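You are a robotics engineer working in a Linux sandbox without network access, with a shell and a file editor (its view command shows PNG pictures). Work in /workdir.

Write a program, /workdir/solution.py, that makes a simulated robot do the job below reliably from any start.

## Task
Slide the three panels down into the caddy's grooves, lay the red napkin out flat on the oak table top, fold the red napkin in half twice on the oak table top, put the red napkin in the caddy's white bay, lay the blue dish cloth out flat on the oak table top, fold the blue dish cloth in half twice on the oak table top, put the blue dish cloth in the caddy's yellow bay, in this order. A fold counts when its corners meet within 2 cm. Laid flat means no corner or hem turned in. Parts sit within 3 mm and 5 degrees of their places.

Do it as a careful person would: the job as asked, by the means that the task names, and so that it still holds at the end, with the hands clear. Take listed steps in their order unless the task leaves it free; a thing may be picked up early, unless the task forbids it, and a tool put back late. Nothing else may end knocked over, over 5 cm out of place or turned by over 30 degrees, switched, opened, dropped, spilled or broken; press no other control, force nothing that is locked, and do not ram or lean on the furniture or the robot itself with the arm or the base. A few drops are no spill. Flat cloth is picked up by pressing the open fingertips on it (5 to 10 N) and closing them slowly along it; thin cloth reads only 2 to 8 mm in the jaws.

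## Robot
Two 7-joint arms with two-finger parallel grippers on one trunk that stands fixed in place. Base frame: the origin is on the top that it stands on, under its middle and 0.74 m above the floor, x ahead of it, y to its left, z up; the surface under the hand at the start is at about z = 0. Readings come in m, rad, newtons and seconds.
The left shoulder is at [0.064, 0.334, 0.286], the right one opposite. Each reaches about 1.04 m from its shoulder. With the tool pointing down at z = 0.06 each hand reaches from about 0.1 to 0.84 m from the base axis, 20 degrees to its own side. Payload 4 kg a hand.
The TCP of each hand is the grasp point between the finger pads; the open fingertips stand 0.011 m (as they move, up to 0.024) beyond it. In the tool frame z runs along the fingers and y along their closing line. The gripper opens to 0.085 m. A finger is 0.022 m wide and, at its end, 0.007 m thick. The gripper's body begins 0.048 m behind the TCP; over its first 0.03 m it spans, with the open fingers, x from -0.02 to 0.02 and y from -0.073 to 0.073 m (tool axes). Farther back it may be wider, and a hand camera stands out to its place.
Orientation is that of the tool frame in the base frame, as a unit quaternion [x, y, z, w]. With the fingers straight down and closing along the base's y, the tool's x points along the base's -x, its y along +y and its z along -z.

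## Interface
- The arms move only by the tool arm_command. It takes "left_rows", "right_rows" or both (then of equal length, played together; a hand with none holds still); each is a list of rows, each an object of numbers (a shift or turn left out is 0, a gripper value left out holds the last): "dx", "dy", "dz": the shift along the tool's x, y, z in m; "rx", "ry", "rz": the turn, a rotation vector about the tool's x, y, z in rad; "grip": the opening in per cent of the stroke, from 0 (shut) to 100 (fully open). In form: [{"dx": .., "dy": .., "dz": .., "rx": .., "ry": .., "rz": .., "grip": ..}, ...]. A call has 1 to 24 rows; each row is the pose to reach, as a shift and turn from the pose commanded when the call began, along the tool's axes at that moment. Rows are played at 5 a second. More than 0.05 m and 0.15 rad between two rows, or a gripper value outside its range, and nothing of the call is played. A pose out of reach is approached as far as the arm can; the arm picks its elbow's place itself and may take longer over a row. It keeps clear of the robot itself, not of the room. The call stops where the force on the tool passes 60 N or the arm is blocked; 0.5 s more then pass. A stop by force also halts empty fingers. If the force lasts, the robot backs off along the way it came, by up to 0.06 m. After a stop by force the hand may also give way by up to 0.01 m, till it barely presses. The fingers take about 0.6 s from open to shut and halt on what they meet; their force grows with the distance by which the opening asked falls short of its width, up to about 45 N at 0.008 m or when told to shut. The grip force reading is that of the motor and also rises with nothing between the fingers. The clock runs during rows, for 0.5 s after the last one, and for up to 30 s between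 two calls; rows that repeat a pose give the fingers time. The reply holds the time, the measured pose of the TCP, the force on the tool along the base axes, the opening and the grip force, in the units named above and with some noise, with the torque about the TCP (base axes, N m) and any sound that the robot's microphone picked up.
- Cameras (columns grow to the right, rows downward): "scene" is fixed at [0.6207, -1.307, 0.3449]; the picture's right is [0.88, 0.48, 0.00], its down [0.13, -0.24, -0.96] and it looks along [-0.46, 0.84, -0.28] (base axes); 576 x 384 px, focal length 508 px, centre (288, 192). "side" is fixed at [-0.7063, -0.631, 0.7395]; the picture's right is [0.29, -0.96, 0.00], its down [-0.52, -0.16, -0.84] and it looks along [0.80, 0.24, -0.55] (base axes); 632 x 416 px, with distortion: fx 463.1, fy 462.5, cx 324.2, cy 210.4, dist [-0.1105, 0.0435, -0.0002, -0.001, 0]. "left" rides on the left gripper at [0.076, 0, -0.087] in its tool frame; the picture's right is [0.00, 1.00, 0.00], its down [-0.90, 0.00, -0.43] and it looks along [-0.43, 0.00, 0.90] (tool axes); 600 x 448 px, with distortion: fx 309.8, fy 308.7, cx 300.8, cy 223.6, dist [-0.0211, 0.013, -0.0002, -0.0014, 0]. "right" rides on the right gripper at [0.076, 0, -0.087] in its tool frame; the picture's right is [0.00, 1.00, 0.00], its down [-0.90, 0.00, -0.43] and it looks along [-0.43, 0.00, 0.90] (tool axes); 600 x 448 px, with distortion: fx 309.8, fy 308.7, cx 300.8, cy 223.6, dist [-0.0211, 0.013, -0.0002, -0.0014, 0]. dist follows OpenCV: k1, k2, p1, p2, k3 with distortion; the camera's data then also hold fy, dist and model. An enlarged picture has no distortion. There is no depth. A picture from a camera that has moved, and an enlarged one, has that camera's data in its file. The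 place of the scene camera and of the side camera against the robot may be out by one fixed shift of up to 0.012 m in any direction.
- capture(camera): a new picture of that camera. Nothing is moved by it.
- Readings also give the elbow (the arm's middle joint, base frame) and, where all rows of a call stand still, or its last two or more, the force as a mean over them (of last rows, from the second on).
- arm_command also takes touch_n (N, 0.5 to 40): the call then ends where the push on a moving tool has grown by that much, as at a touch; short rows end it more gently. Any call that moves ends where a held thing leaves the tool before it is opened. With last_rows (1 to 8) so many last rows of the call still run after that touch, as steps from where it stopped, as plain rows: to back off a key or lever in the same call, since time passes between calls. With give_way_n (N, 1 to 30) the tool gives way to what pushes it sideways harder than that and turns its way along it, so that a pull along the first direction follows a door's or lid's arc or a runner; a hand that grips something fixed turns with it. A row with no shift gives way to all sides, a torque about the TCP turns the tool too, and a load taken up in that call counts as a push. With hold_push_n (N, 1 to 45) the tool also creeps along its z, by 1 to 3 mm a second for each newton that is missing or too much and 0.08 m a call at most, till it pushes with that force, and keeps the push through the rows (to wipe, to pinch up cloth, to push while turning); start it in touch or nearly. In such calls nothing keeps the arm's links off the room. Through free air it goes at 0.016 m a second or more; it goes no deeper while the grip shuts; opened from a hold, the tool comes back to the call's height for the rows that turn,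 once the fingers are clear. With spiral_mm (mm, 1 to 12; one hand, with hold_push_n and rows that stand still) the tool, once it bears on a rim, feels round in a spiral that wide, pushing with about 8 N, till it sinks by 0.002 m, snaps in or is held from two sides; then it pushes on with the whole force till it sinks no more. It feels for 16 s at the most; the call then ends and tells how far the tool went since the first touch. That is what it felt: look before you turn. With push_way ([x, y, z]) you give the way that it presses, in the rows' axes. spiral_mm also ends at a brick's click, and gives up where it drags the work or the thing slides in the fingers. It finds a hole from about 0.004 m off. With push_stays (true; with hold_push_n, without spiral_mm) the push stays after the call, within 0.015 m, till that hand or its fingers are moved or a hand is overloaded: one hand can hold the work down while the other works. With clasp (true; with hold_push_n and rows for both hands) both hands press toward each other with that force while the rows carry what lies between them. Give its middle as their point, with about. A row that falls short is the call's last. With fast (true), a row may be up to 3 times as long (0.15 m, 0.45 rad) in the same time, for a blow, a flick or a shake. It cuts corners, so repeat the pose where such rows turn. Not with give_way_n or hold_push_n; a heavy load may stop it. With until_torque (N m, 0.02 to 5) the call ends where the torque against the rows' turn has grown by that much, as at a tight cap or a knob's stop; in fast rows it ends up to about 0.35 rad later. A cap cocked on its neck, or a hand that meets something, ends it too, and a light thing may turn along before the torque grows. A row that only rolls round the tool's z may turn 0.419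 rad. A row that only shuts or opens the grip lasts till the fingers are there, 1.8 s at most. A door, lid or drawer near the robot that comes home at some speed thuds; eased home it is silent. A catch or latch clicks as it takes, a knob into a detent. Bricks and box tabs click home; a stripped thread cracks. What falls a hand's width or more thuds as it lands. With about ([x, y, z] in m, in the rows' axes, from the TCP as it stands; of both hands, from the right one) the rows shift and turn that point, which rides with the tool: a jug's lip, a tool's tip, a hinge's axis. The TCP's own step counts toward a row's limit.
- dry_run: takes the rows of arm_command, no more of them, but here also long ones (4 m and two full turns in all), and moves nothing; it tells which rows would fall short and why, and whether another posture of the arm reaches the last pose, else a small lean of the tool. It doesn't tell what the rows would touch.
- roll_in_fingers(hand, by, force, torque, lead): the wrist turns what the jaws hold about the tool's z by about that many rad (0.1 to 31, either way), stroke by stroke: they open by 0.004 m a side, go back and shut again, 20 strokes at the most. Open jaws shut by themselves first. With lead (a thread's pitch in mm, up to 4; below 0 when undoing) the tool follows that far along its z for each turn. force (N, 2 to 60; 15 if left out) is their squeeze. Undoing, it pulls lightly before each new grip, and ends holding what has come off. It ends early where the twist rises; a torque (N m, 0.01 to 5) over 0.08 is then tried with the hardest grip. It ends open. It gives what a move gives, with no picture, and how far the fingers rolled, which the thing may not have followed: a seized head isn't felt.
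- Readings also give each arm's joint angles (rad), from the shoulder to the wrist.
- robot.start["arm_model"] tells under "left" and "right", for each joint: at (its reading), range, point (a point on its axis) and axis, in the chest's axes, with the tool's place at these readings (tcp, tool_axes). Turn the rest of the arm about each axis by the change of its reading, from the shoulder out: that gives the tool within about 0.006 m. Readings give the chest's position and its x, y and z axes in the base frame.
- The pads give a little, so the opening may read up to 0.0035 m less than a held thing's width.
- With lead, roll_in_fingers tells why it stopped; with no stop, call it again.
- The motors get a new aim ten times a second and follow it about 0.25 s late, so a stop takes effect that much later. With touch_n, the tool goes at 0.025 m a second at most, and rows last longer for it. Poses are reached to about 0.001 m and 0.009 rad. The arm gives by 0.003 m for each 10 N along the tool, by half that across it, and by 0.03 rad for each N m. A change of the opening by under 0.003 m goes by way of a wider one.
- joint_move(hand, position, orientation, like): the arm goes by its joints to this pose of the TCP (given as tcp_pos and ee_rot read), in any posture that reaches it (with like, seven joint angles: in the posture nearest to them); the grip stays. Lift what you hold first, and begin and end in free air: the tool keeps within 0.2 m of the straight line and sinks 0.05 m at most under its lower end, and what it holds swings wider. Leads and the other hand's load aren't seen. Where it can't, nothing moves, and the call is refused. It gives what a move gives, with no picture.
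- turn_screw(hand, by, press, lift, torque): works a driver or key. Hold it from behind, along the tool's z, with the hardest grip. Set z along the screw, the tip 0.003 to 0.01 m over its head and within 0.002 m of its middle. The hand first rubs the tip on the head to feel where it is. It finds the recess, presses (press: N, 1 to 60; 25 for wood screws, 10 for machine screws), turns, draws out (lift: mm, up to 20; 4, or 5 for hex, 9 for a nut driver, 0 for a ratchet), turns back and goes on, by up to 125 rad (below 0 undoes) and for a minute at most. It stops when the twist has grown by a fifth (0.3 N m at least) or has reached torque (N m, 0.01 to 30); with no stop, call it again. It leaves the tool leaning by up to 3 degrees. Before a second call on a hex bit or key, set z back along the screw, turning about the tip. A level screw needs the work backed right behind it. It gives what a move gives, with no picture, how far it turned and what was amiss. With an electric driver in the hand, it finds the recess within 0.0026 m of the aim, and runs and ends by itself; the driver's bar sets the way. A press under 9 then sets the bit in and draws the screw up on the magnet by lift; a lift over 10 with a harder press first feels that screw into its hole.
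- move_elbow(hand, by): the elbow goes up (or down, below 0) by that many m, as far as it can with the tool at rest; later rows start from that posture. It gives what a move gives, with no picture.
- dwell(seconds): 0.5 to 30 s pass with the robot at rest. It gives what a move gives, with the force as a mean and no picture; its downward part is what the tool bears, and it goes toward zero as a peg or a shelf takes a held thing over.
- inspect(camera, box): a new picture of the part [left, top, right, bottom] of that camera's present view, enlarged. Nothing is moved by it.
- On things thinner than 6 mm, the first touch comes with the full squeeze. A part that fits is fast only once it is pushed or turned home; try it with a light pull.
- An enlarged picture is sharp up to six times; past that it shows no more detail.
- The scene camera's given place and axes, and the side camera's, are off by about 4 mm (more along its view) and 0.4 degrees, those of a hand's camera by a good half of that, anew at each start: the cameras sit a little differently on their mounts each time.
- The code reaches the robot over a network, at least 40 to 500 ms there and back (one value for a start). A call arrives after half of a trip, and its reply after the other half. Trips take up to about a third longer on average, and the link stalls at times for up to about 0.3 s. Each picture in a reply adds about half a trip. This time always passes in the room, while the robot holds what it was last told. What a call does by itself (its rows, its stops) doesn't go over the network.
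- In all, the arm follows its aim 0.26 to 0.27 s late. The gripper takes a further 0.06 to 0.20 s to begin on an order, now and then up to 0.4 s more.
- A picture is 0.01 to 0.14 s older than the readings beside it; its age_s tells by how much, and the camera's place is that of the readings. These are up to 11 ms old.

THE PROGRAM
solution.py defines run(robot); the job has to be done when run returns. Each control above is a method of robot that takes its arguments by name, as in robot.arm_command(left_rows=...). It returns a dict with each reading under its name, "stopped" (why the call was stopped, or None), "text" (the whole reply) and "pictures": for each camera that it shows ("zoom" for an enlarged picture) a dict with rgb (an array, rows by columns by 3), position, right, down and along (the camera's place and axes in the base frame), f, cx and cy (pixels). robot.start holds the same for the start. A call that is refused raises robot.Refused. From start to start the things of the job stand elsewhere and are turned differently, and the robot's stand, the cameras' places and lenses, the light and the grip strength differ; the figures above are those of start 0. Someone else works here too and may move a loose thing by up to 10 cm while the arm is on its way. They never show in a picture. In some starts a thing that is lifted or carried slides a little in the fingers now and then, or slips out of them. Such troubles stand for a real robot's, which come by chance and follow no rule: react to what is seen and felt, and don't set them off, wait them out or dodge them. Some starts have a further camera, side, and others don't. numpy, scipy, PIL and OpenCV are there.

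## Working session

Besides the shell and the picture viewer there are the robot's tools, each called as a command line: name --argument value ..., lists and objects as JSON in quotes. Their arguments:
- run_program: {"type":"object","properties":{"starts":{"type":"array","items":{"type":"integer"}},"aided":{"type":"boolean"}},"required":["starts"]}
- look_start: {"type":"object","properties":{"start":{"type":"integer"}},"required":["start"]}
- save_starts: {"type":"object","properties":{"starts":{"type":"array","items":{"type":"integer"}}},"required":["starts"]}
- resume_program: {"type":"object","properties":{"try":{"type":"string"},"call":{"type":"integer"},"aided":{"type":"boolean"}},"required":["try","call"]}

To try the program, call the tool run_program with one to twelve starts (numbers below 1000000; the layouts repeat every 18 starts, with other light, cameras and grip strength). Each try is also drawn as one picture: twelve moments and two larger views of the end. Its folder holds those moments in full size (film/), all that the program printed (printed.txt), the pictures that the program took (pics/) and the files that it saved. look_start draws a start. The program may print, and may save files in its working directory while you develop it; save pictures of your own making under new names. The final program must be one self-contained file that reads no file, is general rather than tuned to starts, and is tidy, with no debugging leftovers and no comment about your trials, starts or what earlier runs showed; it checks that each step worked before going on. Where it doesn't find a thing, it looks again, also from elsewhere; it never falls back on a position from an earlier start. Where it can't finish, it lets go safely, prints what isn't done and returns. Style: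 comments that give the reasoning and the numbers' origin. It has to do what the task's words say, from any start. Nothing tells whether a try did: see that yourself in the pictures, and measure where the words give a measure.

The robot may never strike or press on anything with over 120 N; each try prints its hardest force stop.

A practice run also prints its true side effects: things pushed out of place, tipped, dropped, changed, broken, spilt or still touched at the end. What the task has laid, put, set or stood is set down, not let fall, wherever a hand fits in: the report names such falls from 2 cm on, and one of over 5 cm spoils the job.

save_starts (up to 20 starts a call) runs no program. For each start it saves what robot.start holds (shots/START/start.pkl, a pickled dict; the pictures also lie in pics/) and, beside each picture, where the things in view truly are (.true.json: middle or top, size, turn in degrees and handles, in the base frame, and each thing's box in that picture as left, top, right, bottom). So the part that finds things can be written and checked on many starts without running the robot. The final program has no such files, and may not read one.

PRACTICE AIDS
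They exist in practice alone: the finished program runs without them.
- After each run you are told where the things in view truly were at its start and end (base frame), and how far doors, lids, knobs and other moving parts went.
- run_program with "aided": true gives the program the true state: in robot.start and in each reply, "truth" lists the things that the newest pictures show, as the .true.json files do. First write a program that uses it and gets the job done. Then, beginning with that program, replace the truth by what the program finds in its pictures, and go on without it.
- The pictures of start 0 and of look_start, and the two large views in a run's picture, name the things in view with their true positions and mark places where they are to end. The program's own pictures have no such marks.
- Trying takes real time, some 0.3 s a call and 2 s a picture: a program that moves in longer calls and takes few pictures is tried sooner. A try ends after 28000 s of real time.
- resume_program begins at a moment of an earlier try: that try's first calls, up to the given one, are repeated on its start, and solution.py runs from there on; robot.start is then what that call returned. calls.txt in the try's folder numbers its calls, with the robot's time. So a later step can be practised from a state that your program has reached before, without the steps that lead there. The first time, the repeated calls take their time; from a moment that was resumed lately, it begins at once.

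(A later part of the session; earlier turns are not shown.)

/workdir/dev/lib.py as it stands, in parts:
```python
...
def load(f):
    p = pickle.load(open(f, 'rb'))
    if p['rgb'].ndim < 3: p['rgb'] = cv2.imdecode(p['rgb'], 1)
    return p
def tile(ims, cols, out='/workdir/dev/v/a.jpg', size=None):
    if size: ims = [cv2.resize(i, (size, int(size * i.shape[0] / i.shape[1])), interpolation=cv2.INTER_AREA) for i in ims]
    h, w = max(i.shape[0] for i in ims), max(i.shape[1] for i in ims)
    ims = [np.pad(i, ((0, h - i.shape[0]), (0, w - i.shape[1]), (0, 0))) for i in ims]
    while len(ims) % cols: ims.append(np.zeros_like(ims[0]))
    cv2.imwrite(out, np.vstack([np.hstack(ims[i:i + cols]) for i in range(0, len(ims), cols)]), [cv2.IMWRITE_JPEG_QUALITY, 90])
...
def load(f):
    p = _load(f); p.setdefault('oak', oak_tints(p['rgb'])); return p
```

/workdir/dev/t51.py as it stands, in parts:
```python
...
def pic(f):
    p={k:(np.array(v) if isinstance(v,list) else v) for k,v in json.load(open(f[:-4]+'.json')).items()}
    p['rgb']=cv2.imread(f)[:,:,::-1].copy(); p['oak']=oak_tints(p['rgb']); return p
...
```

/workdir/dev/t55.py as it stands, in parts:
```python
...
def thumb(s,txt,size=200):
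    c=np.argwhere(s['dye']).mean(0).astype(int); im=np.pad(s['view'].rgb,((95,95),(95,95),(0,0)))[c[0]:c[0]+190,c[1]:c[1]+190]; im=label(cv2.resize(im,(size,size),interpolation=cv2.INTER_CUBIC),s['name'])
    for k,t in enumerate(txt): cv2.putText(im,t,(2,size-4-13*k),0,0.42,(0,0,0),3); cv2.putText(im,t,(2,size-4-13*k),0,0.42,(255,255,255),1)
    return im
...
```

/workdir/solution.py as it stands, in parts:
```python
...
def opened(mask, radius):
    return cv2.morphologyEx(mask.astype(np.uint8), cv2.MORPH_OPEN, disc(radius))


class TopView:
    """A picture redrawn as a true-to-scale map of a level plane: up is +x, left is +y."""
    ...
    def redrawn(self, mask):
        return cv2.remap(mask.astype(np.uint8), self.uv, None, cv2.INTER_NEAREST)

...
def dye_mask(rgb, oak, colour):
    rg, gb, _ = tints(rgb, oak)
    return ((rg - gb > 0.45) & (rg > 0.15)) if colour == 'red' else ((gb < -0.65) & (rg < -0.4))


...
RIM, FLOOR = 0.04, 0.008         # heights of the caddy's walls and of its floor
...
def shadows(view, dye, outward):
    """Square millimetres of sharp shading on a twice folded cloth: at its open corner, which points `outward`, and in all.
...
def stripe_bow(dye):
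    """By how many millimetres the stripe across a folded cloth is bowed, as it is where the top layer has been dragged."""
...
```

run_program --starts '[144,145,146,147,148,149,150,151,152,153,154,155]'

```text
start 144: the program ran to its end; ended at 1677 s after 647 calls; force stops 0; side effects: none; picture: runs/030_start144/film.png
truly, at the start (base frame, m): linen caddy middle [0.188, -0.547, 0.02], turned -83.0 degrees; caddy panel middle [0.091, -0.759, 0.043], turned -19.0 degrees; caddy panel middle [0.076, -0.802, 0.043], turned -19.0 degrees; caddy panel middle [0.062, -0.846, 0.043], turned -19.0 degrees; red napkin middle [0.369, 0.272, 0.014]; oak table top top [0.33, -0.28, 0.0], turned 90.0 degrees; caddy's white bay top [0.092, -0.56, 0.008], turned -83.0 degrees; blue dish cloth middle [0.403, -0.829, 0.019]; caddy's yellow bay top [0.285, -0.535, 0.008], turned -83.0 degrees
truly, at the end (base frame, m): linen caddy middle [0.191, -0.549, 0.02], turned -83.0 degrees; caddy panel middle [-0.003, -0.573, 0.041], turned -83.0 degrees; caddy panel middle [0.191, -0.55, 0.041], turned -83.0 degrees; caddy panel middle [0.385, -0.526, 0.041], turned -83.0 degrees; red napkin middle [0.446, 0.002, 0.002]; oak table top top [0.33, -0.28, 0.0], turned 90.0 degrees; caddy's white bay top [0.094, -0.561, 0.008], turned -83.0 degrees; blue dish cloth middle [0.403, -0.829, 0.019]; caddy's yellow bay top [0.288, -0.537, 0.008], turned -83.0 degrees
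Laying the red cloth out anew.
Looking at the red cloth again: stopped in row 3 (left hand): the held thing left the tool; the commanded pose is now the measured one.
Laying the red cloth out anew.
Looking at the red cloth again: a corner has slipped.
Stopped, as it has not come to lie in its bay, neatly folded. Not done: laying out, folding and putting away the red napkin; laying out, folding and putting away the blue dish cloth; making sure that the red napkin still lies folded in its bay.

start 145: the program ran to its end; ended at 1600 s after 610 calls; force stops 0; side effects: none; picture: runs/030_start145/film.png
truly, at the start (base frame, m): linen caddy middle [0.19, -0.547, 0.02], turned -84.0 degrees; caddy panel middle [0.091, -0.776, 0.043], turned 9.0 degrees; caddy panel middle [0.099, -0.821, 0.043], turned 9.0 degrees; caddy panel middle [0.106, -0.867, 0.043], turned 9.0 degrees; red napkin middle [0.362, 0.302, 0.015]; oak table top top [0.33, -0.28, 0.0], turned 90.0 degrees; caddy's white bay top [0.093, -0.557, 0.008], turned -84.0 degrees; blue dish cloth middle [0.375, -0.843, 0.019]; caddy's yellow bay top [0.287, -0.537, 0.008], turned -84.0 degrees
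truly, at the end (base frame, m): linen caddy middle [0.192, -0.547, 0.02], turned -84.0 degrees; caddy panel middle [-0.002, -0.568, 0.041], turned -84.0 degrees; caddy panel middle [0.192, -0.547, 0.041], turned -84.0 degrees; caddy panel middle [0.386, -0.527, 0.041], turned -84.0 degrees; red napkin middle [0.33, 0.005, 0.009]; oak table top top [0.33, -0.28, 0.0], turned 90.0 degrees; caddy's white bay top [0.095, -0.558, 0.008], turned -84.0 degrees; blue dish cloth middle [0.375, -0.843, 0.019]; caddy's yellow bay top [0.289, -0.537, 0.008], turned -84.0 degrees
truly, parts that move: door lever turns from 0 (shut) to 40 (open) degrees: -0 at the start, -0 to -0 on the way, -0 at the end
Looking at the red cloth again: a pinch missed.
Laying the red cloth out anew.
Laying the red cloth out anew.
Looking at the red cloth again: a pinch missed.
The red cloth does not lie neatly in its bay.
Laying the red cloth out anew.
Laying the red cloth out anew.
Stopped, as it has not come to lie in its bay, neatly folded. Not done: laying out, folding and putting away the red napkin; laying out, folding and putting away the blue dish cloth; making sure that the red napkin still lies folded in its bay.

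start 146: the program ran to its end; ended at 1572 s after 592 calls; force stops 0; side effects: none; picture: runs/030_start146/film.png
truly, at the start (base frame, m): linen caddy middle [0.202, -0.557, 0.02], turned -81.0 degrees; caddy panel middle [0.105, -0.768, 0.043], turned -2.0 degrees; caddy panel middle [0.103, -0.814, 0.043], turned -2.0 degrees; caddy panel middle [0.102, -0.86, 0.043], turned -2.0 degrees; red napkin middle [0.389, 0.311, 0.014]; oak table top top [0.33, -0.28, 0.0], turned 90.0 degrees; caddy's white bay top [0.106, -0.572, 0.008], turned -81.0 degrees; blue dish cloth middle [0.336, -0.821, 0.017]; caddy's yellow bay top [0.299, -0.543, 0.008], turned -81.0 degrees
truly, at the end (base frame, m): linen caddy middle [0.199, -0.56, 0.02], turned -81.0 degrees; caddy panel middle [0.006, -0.589, 0.041], turned -81.0 degrees; caddy panel middle [0.199, -0.56, 0.041], turned -81.0 degrees; caddy panel middle [0.392, -0.531, 0.041], turned -81.0 degrees; red napkin middle [0.435, 0.024, 0.01]; oak table top top [0.33, -0.28, 0.0], turned 90.0 degrees; caddy's white bay top [0.102, -0.575, 0.008], turned -81.0 degrees; blue dish cloth middle [0.336, -0.821, 0.017]; caddy's yellow bay top [0.295, -0.546, 0.008], turned -81.0 degrees
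truly, parts that move: white praline box inner wall turns from 90 (shut) to 0 (open) degrees: 0 at the start, 0 to 0 on the way, 0 at the end; white praline box wall top turns from 90 (shut) to 0 (open) degrees: -0 at the start, -0 to -0 on the way, -0 at the end; white praline box front wall turns from 90 (shut) to 0 (open) degrees: -0 at the start, -0 to -0 on the way, -0 at the end; white praline box right front ear turns from 90 (shut) to 0 (open) degrees: -0 at the start, -0 to -0 on the way, -0 at the end; white praline box right side turns from 90 (shut) to 0 (open) degrees: 0 at the start, 0 to 0 on the way, 0 at the end; white praline box back wall turns from 90 (shut) to 0 (open) degrees: -0 at the start, -0 to -0 on the way, -0 at the end
Looking at the red cloth again: the inner layers are not held.
Looking at the red cloth again: stopped in row 3 (left hand): the held thing left the tool; the commanded pose is now the measured one.
Looking at the red cloth again: a pinch missed.
Looking at the red cloth again: the inner layers are not held.
Laying the red cloth out anew.
Looking at the red cloth again: a pinch missed.
Stopped, as it has not come to lie in its bay, neatly folded. Not done: laying out, folding and putting away the red napkin; laying out, folding and putting away the blue dish cloth; making sure that the red napkin still lies folded in its bay.

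start 147: the program ran to its end; ended at 2152 s after 882 calls; force stops 0; side effects: none; picture: runs/030_start147/film.png
truly, at the start (base frame, m): linen caddy middle [0.165, -0.546, 0.02], turned -90.0 degrees; caddy panel middle [0.071, -0.73, 0.043], turned 18.0 degrees; caddy panel middle [0.085, -0.774, 0.043], turned 18.0 degrees; caddy panel middle [0.099, -0.818, 0.043], turned 18.0 degrees; red napkin middle [0.329, 0.259, 0.014]; oak table top top [0.33, -0.23, 0.0], turned 90.0 degrees; caddy's white bay top [0.068, -0.547, 0.008], turned -90.0 degrees; blue dish cloth middle [0.364, -0.823, 0.017]; caddy's yellow bay top [0.263, -0.546, 0.008], turned -90.0 degrees
truly, at the end (base frame, m): linen caddy middle [0.163, -0.546, 0.02], turned -90.0 degrees; caddy panel middle [-0.033, -0.547, 0.041], turned -90.0 degrees; caddy panel middle [0.163, -0.546, 0.041], turned -90.0 degrees; caddy panel middle [0.357, -0.545, 0.041], turned -90.0 degrees; red napkin middle [0.354, 0.0, 0.006]; oak table top top [0.33, -0.23, 0.0], turned 90.0 degrees; caddy's white bay top [0.065, -0.547, 0.008], turned -90.0 degrees; blue dish cloth middle [0.364, -0.823, 0.017]; caddy's yellow bay top [0.26, -0.546, 0.008], turned -90.0 degrees
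truly, parts that move: door lever turns from 0 (shut) to 40 (open) degrees: -0 at the start, -0 to -0 on the way, -0 at the end
Looking at the red cloth again: a pinch missed.
Looking at the red cloth again: a pinch missed.
Looking at the red cloth again: a pinch missed.
Looking at the red cloth again: a corner has slipped.
Looking at the red cloth again: a corner has slipped.
Stopped, as it has not come to lie in its bay, neatly folded. Not done: laying out, folding and putting away the red napkin; laying out, folding and putting away the blue dish cloth; making sure that the red napkin still lies folded in its bay.

start 148: the program ran to its end; ended at 1608 s after 645 calls; force stops 0; side effects: none; picture: runs/030_start148/film.png
truly, at the start (base frame, m): linen caddy middle [0.175, -0.535, 0.02], turned -83.0 degrees; caddy panel middle [0.088, -0.745, 0.043], turned -21.0 degrees; caddy panel middle [0.071, -0.788, 0.043], turned -21.0 degrees; caddy panel middle [0.055, -0.831, 0.043], turned -21.0 degrees; red napkin middle [0.37, 0.283, 0.018]; oak table top top [0.33, -0.28, 0.0], turned 90.0 degrees; caddy's white bay top [0.079, -0.548, 0.008], turned -83.0 degrees; blue dish cloth middle [0.343, -0.813, 0.019]; caddy's yellow bay top [0.272, -0.523, 0.008], turned -83.0 degrees
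truly, at the end (base frame, m): linen caddy middle [0.178, -0.538, 0.02], turned -83.0 degrees; caddy panel middle [-0.015, -0.562, 0.041], turned -83.0 degrees; caddy panel middle [0.178, -0.539, 0.041], turned -83.0 degrees; caddy panel middle [0.372, -0.515, 0.041], turned -83.0 degrees; red napkin middle [0.075, -0.58, 0.013]; oak table top top [0.33, -0.28, 0.0], turned 90.0 degrees; caddy's white bay top [0.082, -0.55, 0.008], turned -83.0 degrees; blue dish cloth middle [0.268, -0.551, 0.016]; caddy's yellow bay top [0.275, -0.527, 0.008], turned -83.0 degrees
truly, parts that move: door lever turns from 0 (shut) to 40 (open) degrees: -0 at the start, -0 to -0 on the way, -0 at the end
Laying the blue cloth out anew.
Looking at the blue cloth again: a pinch missed.
The job is done.

start 149: the program ran to its end; ended at 1638 s after 654 calls; force stops 0; side effects: none; picture: runs/030_start149/film.png
truly, at the start (base frame, m): linen caddy middle [0.186, -0.562, 0.02], turned -96.0 degrees; caddy panel middle [0.078, -0.748, 0.043], turned 7.0 degrees; caddy panel middle [0.084, -0.794, 0.043], turned 7.0 degrees; caddy panel middle [0.089, -0.84, 0.043], turned 7.0 degrees; red napkin middle [0.417, 0.29, 0.013]; oak table top top [0.33, -0.28, 0.0], turned 90.0 degrees; caddy's white bay top [0.09, -0.551, 0.008], turned -96.0 degrees; blue dish cloth middle [0.31, -0.805, 0.022]; caddy's yellow bay top [0.283, -0.573, 0.008], turned -96.0 degrees
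truly, at the end (base frame, m): linen caddy middle [0.184, -0.567, 0.02], turned -96.0 degrees; caddy panel middle [-0.01, -0.547, 0.041], turned -96.0 degrees; caddy panel middle [0.185, -0.568, 0.041], turned -96.0 degrees; caddy panel middle [0.378, -0.588, 0.041], turned -96.0 degrees; red napkin middle [0.397, -0.004, 0.003]; oak table top top [0.33, -0.28, 0.0], turned 90.0 degrees; caddy's white bay top [0.087, -0.557, 0.008], turned -96.0 degrees; blue dish cloth middle [0.31, -0.805, 0.022]; caddy's yellow bay top [0.281, -0.577, 0.008], turned -96.0 degrees
truly, parts that move: door lever turns from 0 (shut) to 40 (open) degrees: -0 at the start, -0 to -0 on the way, -0 at the end
Looking at the red cloth again: a corner has slipped.
Looking at the red cloth again: a pinch missed.
The red cloth does not lie neatly in its bay.
Laying the red cloth out anew.
Looking at the red cloth again: a corner has slipped.
Stopped, as it has not come to lie in its bay, neatly folded. Not done: laying out, folding and putting away the red napkin; laying out, folding and putting away the blue dish cloth; making sure that the red napkin still lies folded in its bay.

start 150: the program ran to its end; ended at 1806 s after 774 calls; force stops 0; side effects: none; picture: runs/030_start150/film.png
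truly, at the start (base frame, m): linen caddy middle [0.199, -0.524, 0.02], turned -83.0 degrees; caddy panel middle [0.097, -0.75, 0.043], turned -6.0 degrees; caddy panel middle [0.092, -0.795, 0.043], turned -6.0 degrees; caddy panel middle [0.087, -0.841, 0.043], turned -6.0 degrees; red napkin middle [0.336, 0.238, 0.016]; oak table top top [0.33, -0.28, 0.0], turned 90.0 degrees; caddy's white bay top [0.102, -0.536, 0.008], turned -83.0 degrees; blue dish cloth middle [0.331, -0.828, 0.02]; caddy's yellow bay top [0.295, -0.512, 0.008], turned -83.0 degrees
truly, at the end (base frame, m): linen caddy middle [0.197, -0.528, 0.02], turned -83.0 degrees; caddy panel middle [0.003, -0.55, 0.041], turned -83.0 degrees; caddy panel middle [0.197, -0.528, 0.041], turned -83.0 degrees; caddy panel middle [0.391, -0.506, 0.041], turned -83.0 degrees; red napkin middle [0.484, 0.005, 0.005]; oak table top top [0.33, -0.28, 0.0], turned 90.0 degrees; caddy's white bay top [0.1, -0.539, 0.008], turned -83.0 degrees; blue dish cloth middle [0.331, -0.828, 0.02]; caddy's yellow bay top [0.294, -0.517, 0.008], turned -83.0 degrees
truly, parts that move: door lever turns from 0 (shut) to 40 (open) degrees: -0 at the start, -0 to -0 on the way, -0 at the end; white praline box left front ear turns from 90 (shut) to 0 (open) degrees: -0 at the start, -0 to -0 on the way, -0 at the end; white praline box left side turns from 90 (shut) to 0 (open) degrees: 0 at the start, 0 to 0 on the way, 0 at the end; white praline box front wall turns from 90 (shut) to 0 (open) degrees: -0 at the start, -0 to -0 on the way, -0 at the end; white praline box wall top turns from 90 (shut) to 0 (open) degrees: -0 at the start, -0 to -0 on the way, -0 at the end; white praline box inner wall turns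 from 90 (shut) to 0 (open) degrees: 0 at the start, 0 to 0 on the way, 0 at the end; white praline box left back ear turns from 90 (shut) to 0 (open) degrees: 0 at the start, 0 to 0 on the way, 0 at the end
Looking at the panels again: the panel does not enter.
Looking at the red cloth again: a pinch missed.
Laying the red cloth out anew.
Laying the red cloth out anew.
Looking at the red cloth again: a pinch missed.
Stopped, as it has not come to lie in its bay, neatly folded. Not done: laying out, folding and putting away the red napkin; laying out, folding and putting away the blue dish cloth; making sure that the red napkin still lies folded in its bay.

start 151: the program ran to its end; ended at 1863 s after 656 calls; force stops 0; side effects: none; picture: runs/030_start151/film.png
truly, at the start (base frame, m): linen caddy middle [0.2, -0.545, 0.02], turned -90.0 degrees; caddy panel middle [0.069, -0.743, 0.043], turned 7.0 degrees; caddy panel middle [0.075, -0.789, 0.043], turned 7.0 degrees; caddy panel middle [0.081, -0.834, 0.043], turned 7.0 degrees; red napkin middle [0.372, 0.271, 0.013]; oak table top top [0.33, -0.28, 0.0], turned 90.0 degrees; caddy's white bay top [0.102, -0.544, 0.008], turned -90.0 degrees; blue dish cloth middle [0.347, -0.848, 0.022]; caddy's yellow bay top [0.297, -0.545, 0.008], turned -90.0 degrees
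truly, at the end (base frame, m): linen caddy middle [0.197, -0.546, 0.02], turned -91.0 degrees; caddy panel middle [0.001, -0.544, 0.041], turned -91.0 degrees; caddy panel middle [0.196, -0.546, 0.041], turned -91.0 degrees; caddy panel middle [0.392, -0.548, 0.041], turned -91.0 degrees; red napkin middle [0.443, 0.02, 0.003]; oak table top top [0.33, -0.28, 0.0], turned 90.0 degrees; caddy's white bay top [0.099, -0.545, 0.008], turned -91.0 degrees; blue dish cloth middle [0.347, -0.848, 0.022]; caddy's yellow bay top [0.294, -0.547, 0.008], turned -91.0 degrees
truly, parts that move: door lever turns from 0 (shut) to 40 (open) degrees: -0 at the start, -0 to -0 on the way, -0 at the end
Laying the red cloth out anew.
Laying the red cloth out anew.
Stopped, as it has not come to lie in its bay, neatly folded. Not done: laying out, folding and putting away the red napkin; laying out, folding and putting away the blue dish cloth; making sure that the red napkin still lies folded in its bay.

start 152: the program ran to its end; ended at 1645 s after 665 calls; force stops 0; side effects: none; picture: runs/030_start152/film.png
truly, at the start (base frame, m): linen caddy middle [0.185, -0.554, 0.02], turned -88.0 degrees; caddy panel middle [0.076, -0.759, 0.043], turned 9.0 degrees; caddy panel middle [0.083, -0.804, 0.043], turned 9.0 degrees; caddy panel middle [0.091, -0.85, 0.043], turned 9.0 degrees; red napkin middle [0.336, 0.287, 0.014]; oak table top top [0.33, -0.28, 0.0], turned 90.0 degrees; caddy's white bay top [0.088, -0.558, 0.008], turned -88.0 degrees; blue dish cloth middle [0.361, -0.831, 0.015]; caddy's yellow bay top [0.283, -0.55, 0.008], turned -88.0 degrees
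truly, at the end (base frame, m): linen caddy middle [0.181, -0.557, 0.02], turned -88.0 degrees; caddy panel middle [-0.015, -0.564, 0.041], turned -88.0 degrees; caddy panel middle [0.181, -0.558, 0.041], turned -88.0 degrees; caddy panel middle [0.376, -0.551, 0.041], turned -88.0 degrees; red napkin middle [0.414, 0.012, 0.005]; oak table top top [0.33, -0.28, 0.0], turned 90.0 degrees; caddy's white bay top [0.083, -0.561, 0.008], turned -88.0 degrees; blue dish cloth middle [0.361, -0.831, 0.015]; caddy's yellow bay top [0.278, -0.554, 0.008], turned -88.0 degrees
truly, parts that move: door lever turns from 0 (shut) to 40 (open) degrees: -0 at the start, -0 to -0 on the way, -0 at the end; white praline box wall top turns from 90 (shut) to 0 (open) degrees: -0 at the start, -0 to -0 on the way, -0 at the end; white praline box front wall turns from 90 (shut) to 0 (open) degrees: -0 at the start, -0 to -0 on the way, -0 at the end; white praline box inner wall turns from 90 (shut) to 0 (open) degrees: 0 at the start, 0 to 0 on the way, 0 at the end; white praline box right front ear turns from 90 (shut) to 0 (open) degrees: -0 at the start, -0 to -0 on the way, -0 at the end; white praline box right side turns from 90 (shut) to 0 (open) degrees: 0 at the start, 0 to 0 on the way, 0 at the end; white praline box back wall turns from 90 (shut) to 0 (open) degrees: -0 at the start, -0 to -0 on the way, -0 at the end
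Looking at the red cloth again: a corner has slipped.
Looking at the red cloth again: the inner layers are not held.
Looking at the red cloth again: a pinch missed.
Laying the red cloth out anew.
Laying the red cloth out anew.
Stopped, as it has not come to lie in its bay, neatly folded. Not done: laying out, folding and putting away the red napkin; laying out, folding and putting away the blue dish cloth; making sure that the red napkin still lies folded in its bay.

start 153: the program ran to its end; ended at 1672 s after 614 calls; force stops 0; side effects: none; picture: runs/030_start153/film.png
truly, at the start (base frame, m): linen caddy middle [0.174, -0.564, 0.02], turned -86.0 degrees; caddy panel middle [0.054, -0.779, 0.043], turned 1.0 degrees; caddy panel middle [0.055, -0.825, 0.043], turned 1.0 degrees; caddy panel middle [0.056, -0.871, 0.043], turned 1.0 degrees; red napkin middle [0.415, 0.24, 0.015]; oak table top top [0.33, -0.28, 0.0], turned 90.0 degrees; caddy's white bay top [0.076, -0.571, 0.008], turned -86.0 degrees; blue dish cloth middle [0.315, -0.844, 0.018]; caddy's yellow bay top [0.271, -0.557, 0.008], turned -86.0 degrees
truly, at the end (base frame, m): linen caddy middle [0.179, -0.565, 0.02], turned -85.0 degrees; caddy panel middle [-0.016, -0.582, 0.041], turned -85.0 degrees; caddy panel middle [0.179, -0.565, 0.041], turned -85.0 degrees; caddy panel middle [0.373, -0.548, 0.041], turned -85.0 degrees; red napkin middle [0.388, 0.015, 0.002]; oak table top top [0.33, -0.28, 0.0], turned 90.0 degrees; caddy's white bay top [0.082, -0.573, 0.008], turned -85.0 degrees; blue dish cloth middle [0.315, -0.844, 0.018]; caddy's yellow bay top [0.276, -0.557, 0.008], turned -85.0 degrees
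truly, parts that move: door lever turns from 0 (shut) to 40 (open) degrees: -0 at the start, -0 to -0 on the way, -0 at the end; white praline box front wall turns from 90 (shut) to 0 (open) degrees: -0 at the start, -0 to -0 on the way, -0 at the end; white praline box wall top turns from 90 (shut) to 0 (open) degrees: -0 at the start, -0 to -0 on the way, -0 at the end; white praline box inner wall turns from 90 (shut) to 0 (open) degrees: 0 at the start, 0 to 0 on the way, 0 at the end; white praline box right front ear turns from 90 (shut) to 0 (open) degrees: -0 at the start, -0 to -0 on the way, -0 at the end; white praline box right side turns from 90 (shut) to 0 (open) degrees: 0 at the start, 0 to 0 on the way, 0 at the end; white praline box back wall turns from 90 (shut) to 0 (open) degrees: -0 at the start, -0 to -0 on the way, -0 at the end
Looking at the panels again: the panel has slid down in the fingers.
Laying the red cloth out anew.
The red cloth does not lie neatly in its bay.
Laying the red cloth out anew.
Laying the red cloth out anew.
Stopped, as it has not come to lie in its bay, neatly folded. Not done: laying out, folding and putting away the red napkin; laying out, folding and putting away the blue dish cloth; making sure that the red napkin still lies folded in its bay.

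start 154: the program ran to its end; ended at 1508 s after 619 calls; force stops 0; side effects: none; picture: runs/030_start154/film.png
truly, at the start (base frame, m): linen caddy middle [0.192, -0.543, 0.02], turned -89.0 degrees; caddy panel middle [0.09, -0.777, 0.043], turned -13.0 degrees; caddy panel middle [0.08, -0.822, 0.043], turned -13.0 degrees; caddy panel middle [0.069, -0.867, 0.043], turned -13.0 degrees; red napkin middle [0.359, 0.245, 0.013]; oak table top top [0.33, -0.28, 0.0], turned 90.0 degrees; caddy's white bay top [0.095, -0.545, 0.008], turned -89.0 degrees; blue dish cloth middle [0.346, -0.815, 0.021]; caddy's yellow bay top [0.29, -0.542, 0.008], turned -89.0 degrees
truly, at the end (base frame, m): linen caddy middle [0.196, -0.546, 0.02], turned -88.0 degrees; caddy panel middle [0.001, -0.552, 0.041], turned -88.0 degrees; caddy panel middle [0.196, -0.545, 0.041], turned -88.0 degrees; caddy panel middle [0.39, -0.54, 0.041], turned -88.0 degrees; red napkin middle [0.096, -0.586, 0.018]; oak table top top [0.33, -0.28, 0.0], turned 90.0 degrees; caddy's white bay top [0.098, -0.549, 0.008], turned -88.0 degrees; blue dish cloth middle [0.29, -0.562, 0.018]; caddy's yellow bay top [0.293, -0.543, 0.008], turned -88.0 degrees
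truly, parts that move: door lever turns from 0 (shut) to 40 (open) degrees: -0 at the start, -0 to -0 on the way, -0 at the end
Laying the red cloth out anew.
Laying the red cloth out anew.
The job is done.

start 155: the program ran to its end; ended at 1727 s after 646 calls; force stops 0; side effects: none; picture: runs/030_start155/film.png
truly, at the start (base frame, m): linen caddy middle [0.185, -0.557, 0.02], turned -88.0 degrees; caddy panel middle [0.09, -0.786, 0.043], turned -18.0 degrees; caddy panel middle [0.076, -0.83, 0.043], turned -18.0 degrees; caddy panel middle [0.062, -0.874, 0.043], turned -18.0 degrees; red napkin middle [0.364, 0.288, 0.015]; oak table top top [0.33, -0.28, 0.0], turned 90.0 degrees; caddy's white bay top [0.087, -0.561, 0.008], turned -88.0 degrees; blue dish cloth middle [0.39, -0.848, 0.019]; caddy's yellow bay top [0.282, -0.554, 0.008], turned -88.0 degrees
truly, at the end (base frame, m): linen caddy middle [0.18, -0.562, 0.02], turned -89.0 degrees; caddy panel middle [-0.015, -0.566, 0.041], turned -89.0 degrees; caddy panel middle [0.18, -0.562, 0.041], turned -88.0 degrees; caddy panel middle [0.375, -0.557, 0.041], turned -89.0 degrees; red napkin middle [0.424, -0.011, 0.002]; oak table top top [0.33, -0.28, 0.0], turned 90.0 degrees; caddy's white bay top [0.082, -0.564, 0.008], turned -89.0 degrees; blue dish cloth middle [0.39, -0.848, 0.019]; caddy's yellow bay top [0.277, -0.559, 0.008], turned -89.0 degrees
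truly, parts that move: white praline box front wall turns from 90 (shut) to 0 (open) degrees: -0 at the start, -0 to -0 on the way, -0 at the end; white praline box wall top turns from 90 (shut) to 0 (open) degrees: -0 at the start, -0 to -0 on the way, -0 at the end; white praline box right side turns from 90 (shut) to 0 (open) degrees: 0 at the start, 0 to 0 on the way, 0 at the end; white praline box inner wall turns from 90 (shut) to 0 (open) degrees: 0 at the start, 0 to 0 on the way, 0 at the end; white praline box right front ear turns from 90 (shut) to 0 (open) degrees: -0 at the start, -0 to -0 on the way, -0 at the end; white praline box back wall turns from 90 (shut) to 0 (open) degrees: -0 at the start, -0 to -0 on the way, -0 at the end; door lever turns from 0 (shut) to 40 (open) degrees: -0 at the start, -0 to -0 on the way, -0 at the end
Laying the red cloth out anew.
Laying the red cloth out anew.
Stopped, as it has not come to lie in its bay, neatly folded. Not done: laying out, folding and putting away the red napkin; laying out, folding and putting away the blue dish cloth; making sure that the red napkin still lies folded in its bay.
```

```bash
cd /workdir; cp dev/final_030.py solution.py; grep -n "^PATIENCE" solution.py; diff solution.py runs/030_start148/solution.py
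cat > dev/t58.py <<'EOF'
__name__='x'; exec(open('/workdir/dev/t55.py').read())
num=lambda f:int(os.path.basename(f).split('_')[0]); ims=[]
for s in range(144,156):
    fs=sorted(glob.glob('/workdir/runs/030_start%d/pics/*_zoom.png'%s)+glob.glob('/workdir/runs/030_start%d/pics/*_right.png'%s),key=num)[1:]
    J=[json.load(open(f[:-4]+'.json')) for f in fs]; todo=[]
    for i,(f,j) in enumerate(zip(fs,J)):
        if f.endswith('right.png') and j['position'][2]>0.26 and i>8 and abs(J[i-1]['position'][1])<0.2: todo.append((fs[i+1],''))
    if s in (148,154): todo.append((fs[-1],' end'))
    for f,t in todo:
        p=pic(f); colour='red' if p['position'][0]<0.19 else 'blue'; v=TopView(p,p['position'][:2],0.2,FLOOR+0.005)
        dye=opened(v.redrawn(dye_mask(p['rgb'],p['oak'],colour)),2)
        im=thumb(dict(view=v,dye=dye,name='%d %s%s'%(s,colour,t)),['bow %.1f shade %d %d'%(stripe_bow(dye),*shadows(v,dye,Y-X))],380)
        cv2.line(im,(330,370),(370,370),(255,0,255),3); ims.append(im)
tile(ims,5)
EOF
python3 dev/t58.py
```

```text
1169:PATIENCE = 26000                 # seconds of real time; a try is cut off at 28000, and the hands must be clear by then
1169c1169
< PATIENCE = 26000                 # seconds of real time; a try is cut off at 28000, and the hands must be clear by then
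---
> PATIENCE = 3700                  # seconds of real time; a try is cut off at 28000, and the hands must be clear by then
```

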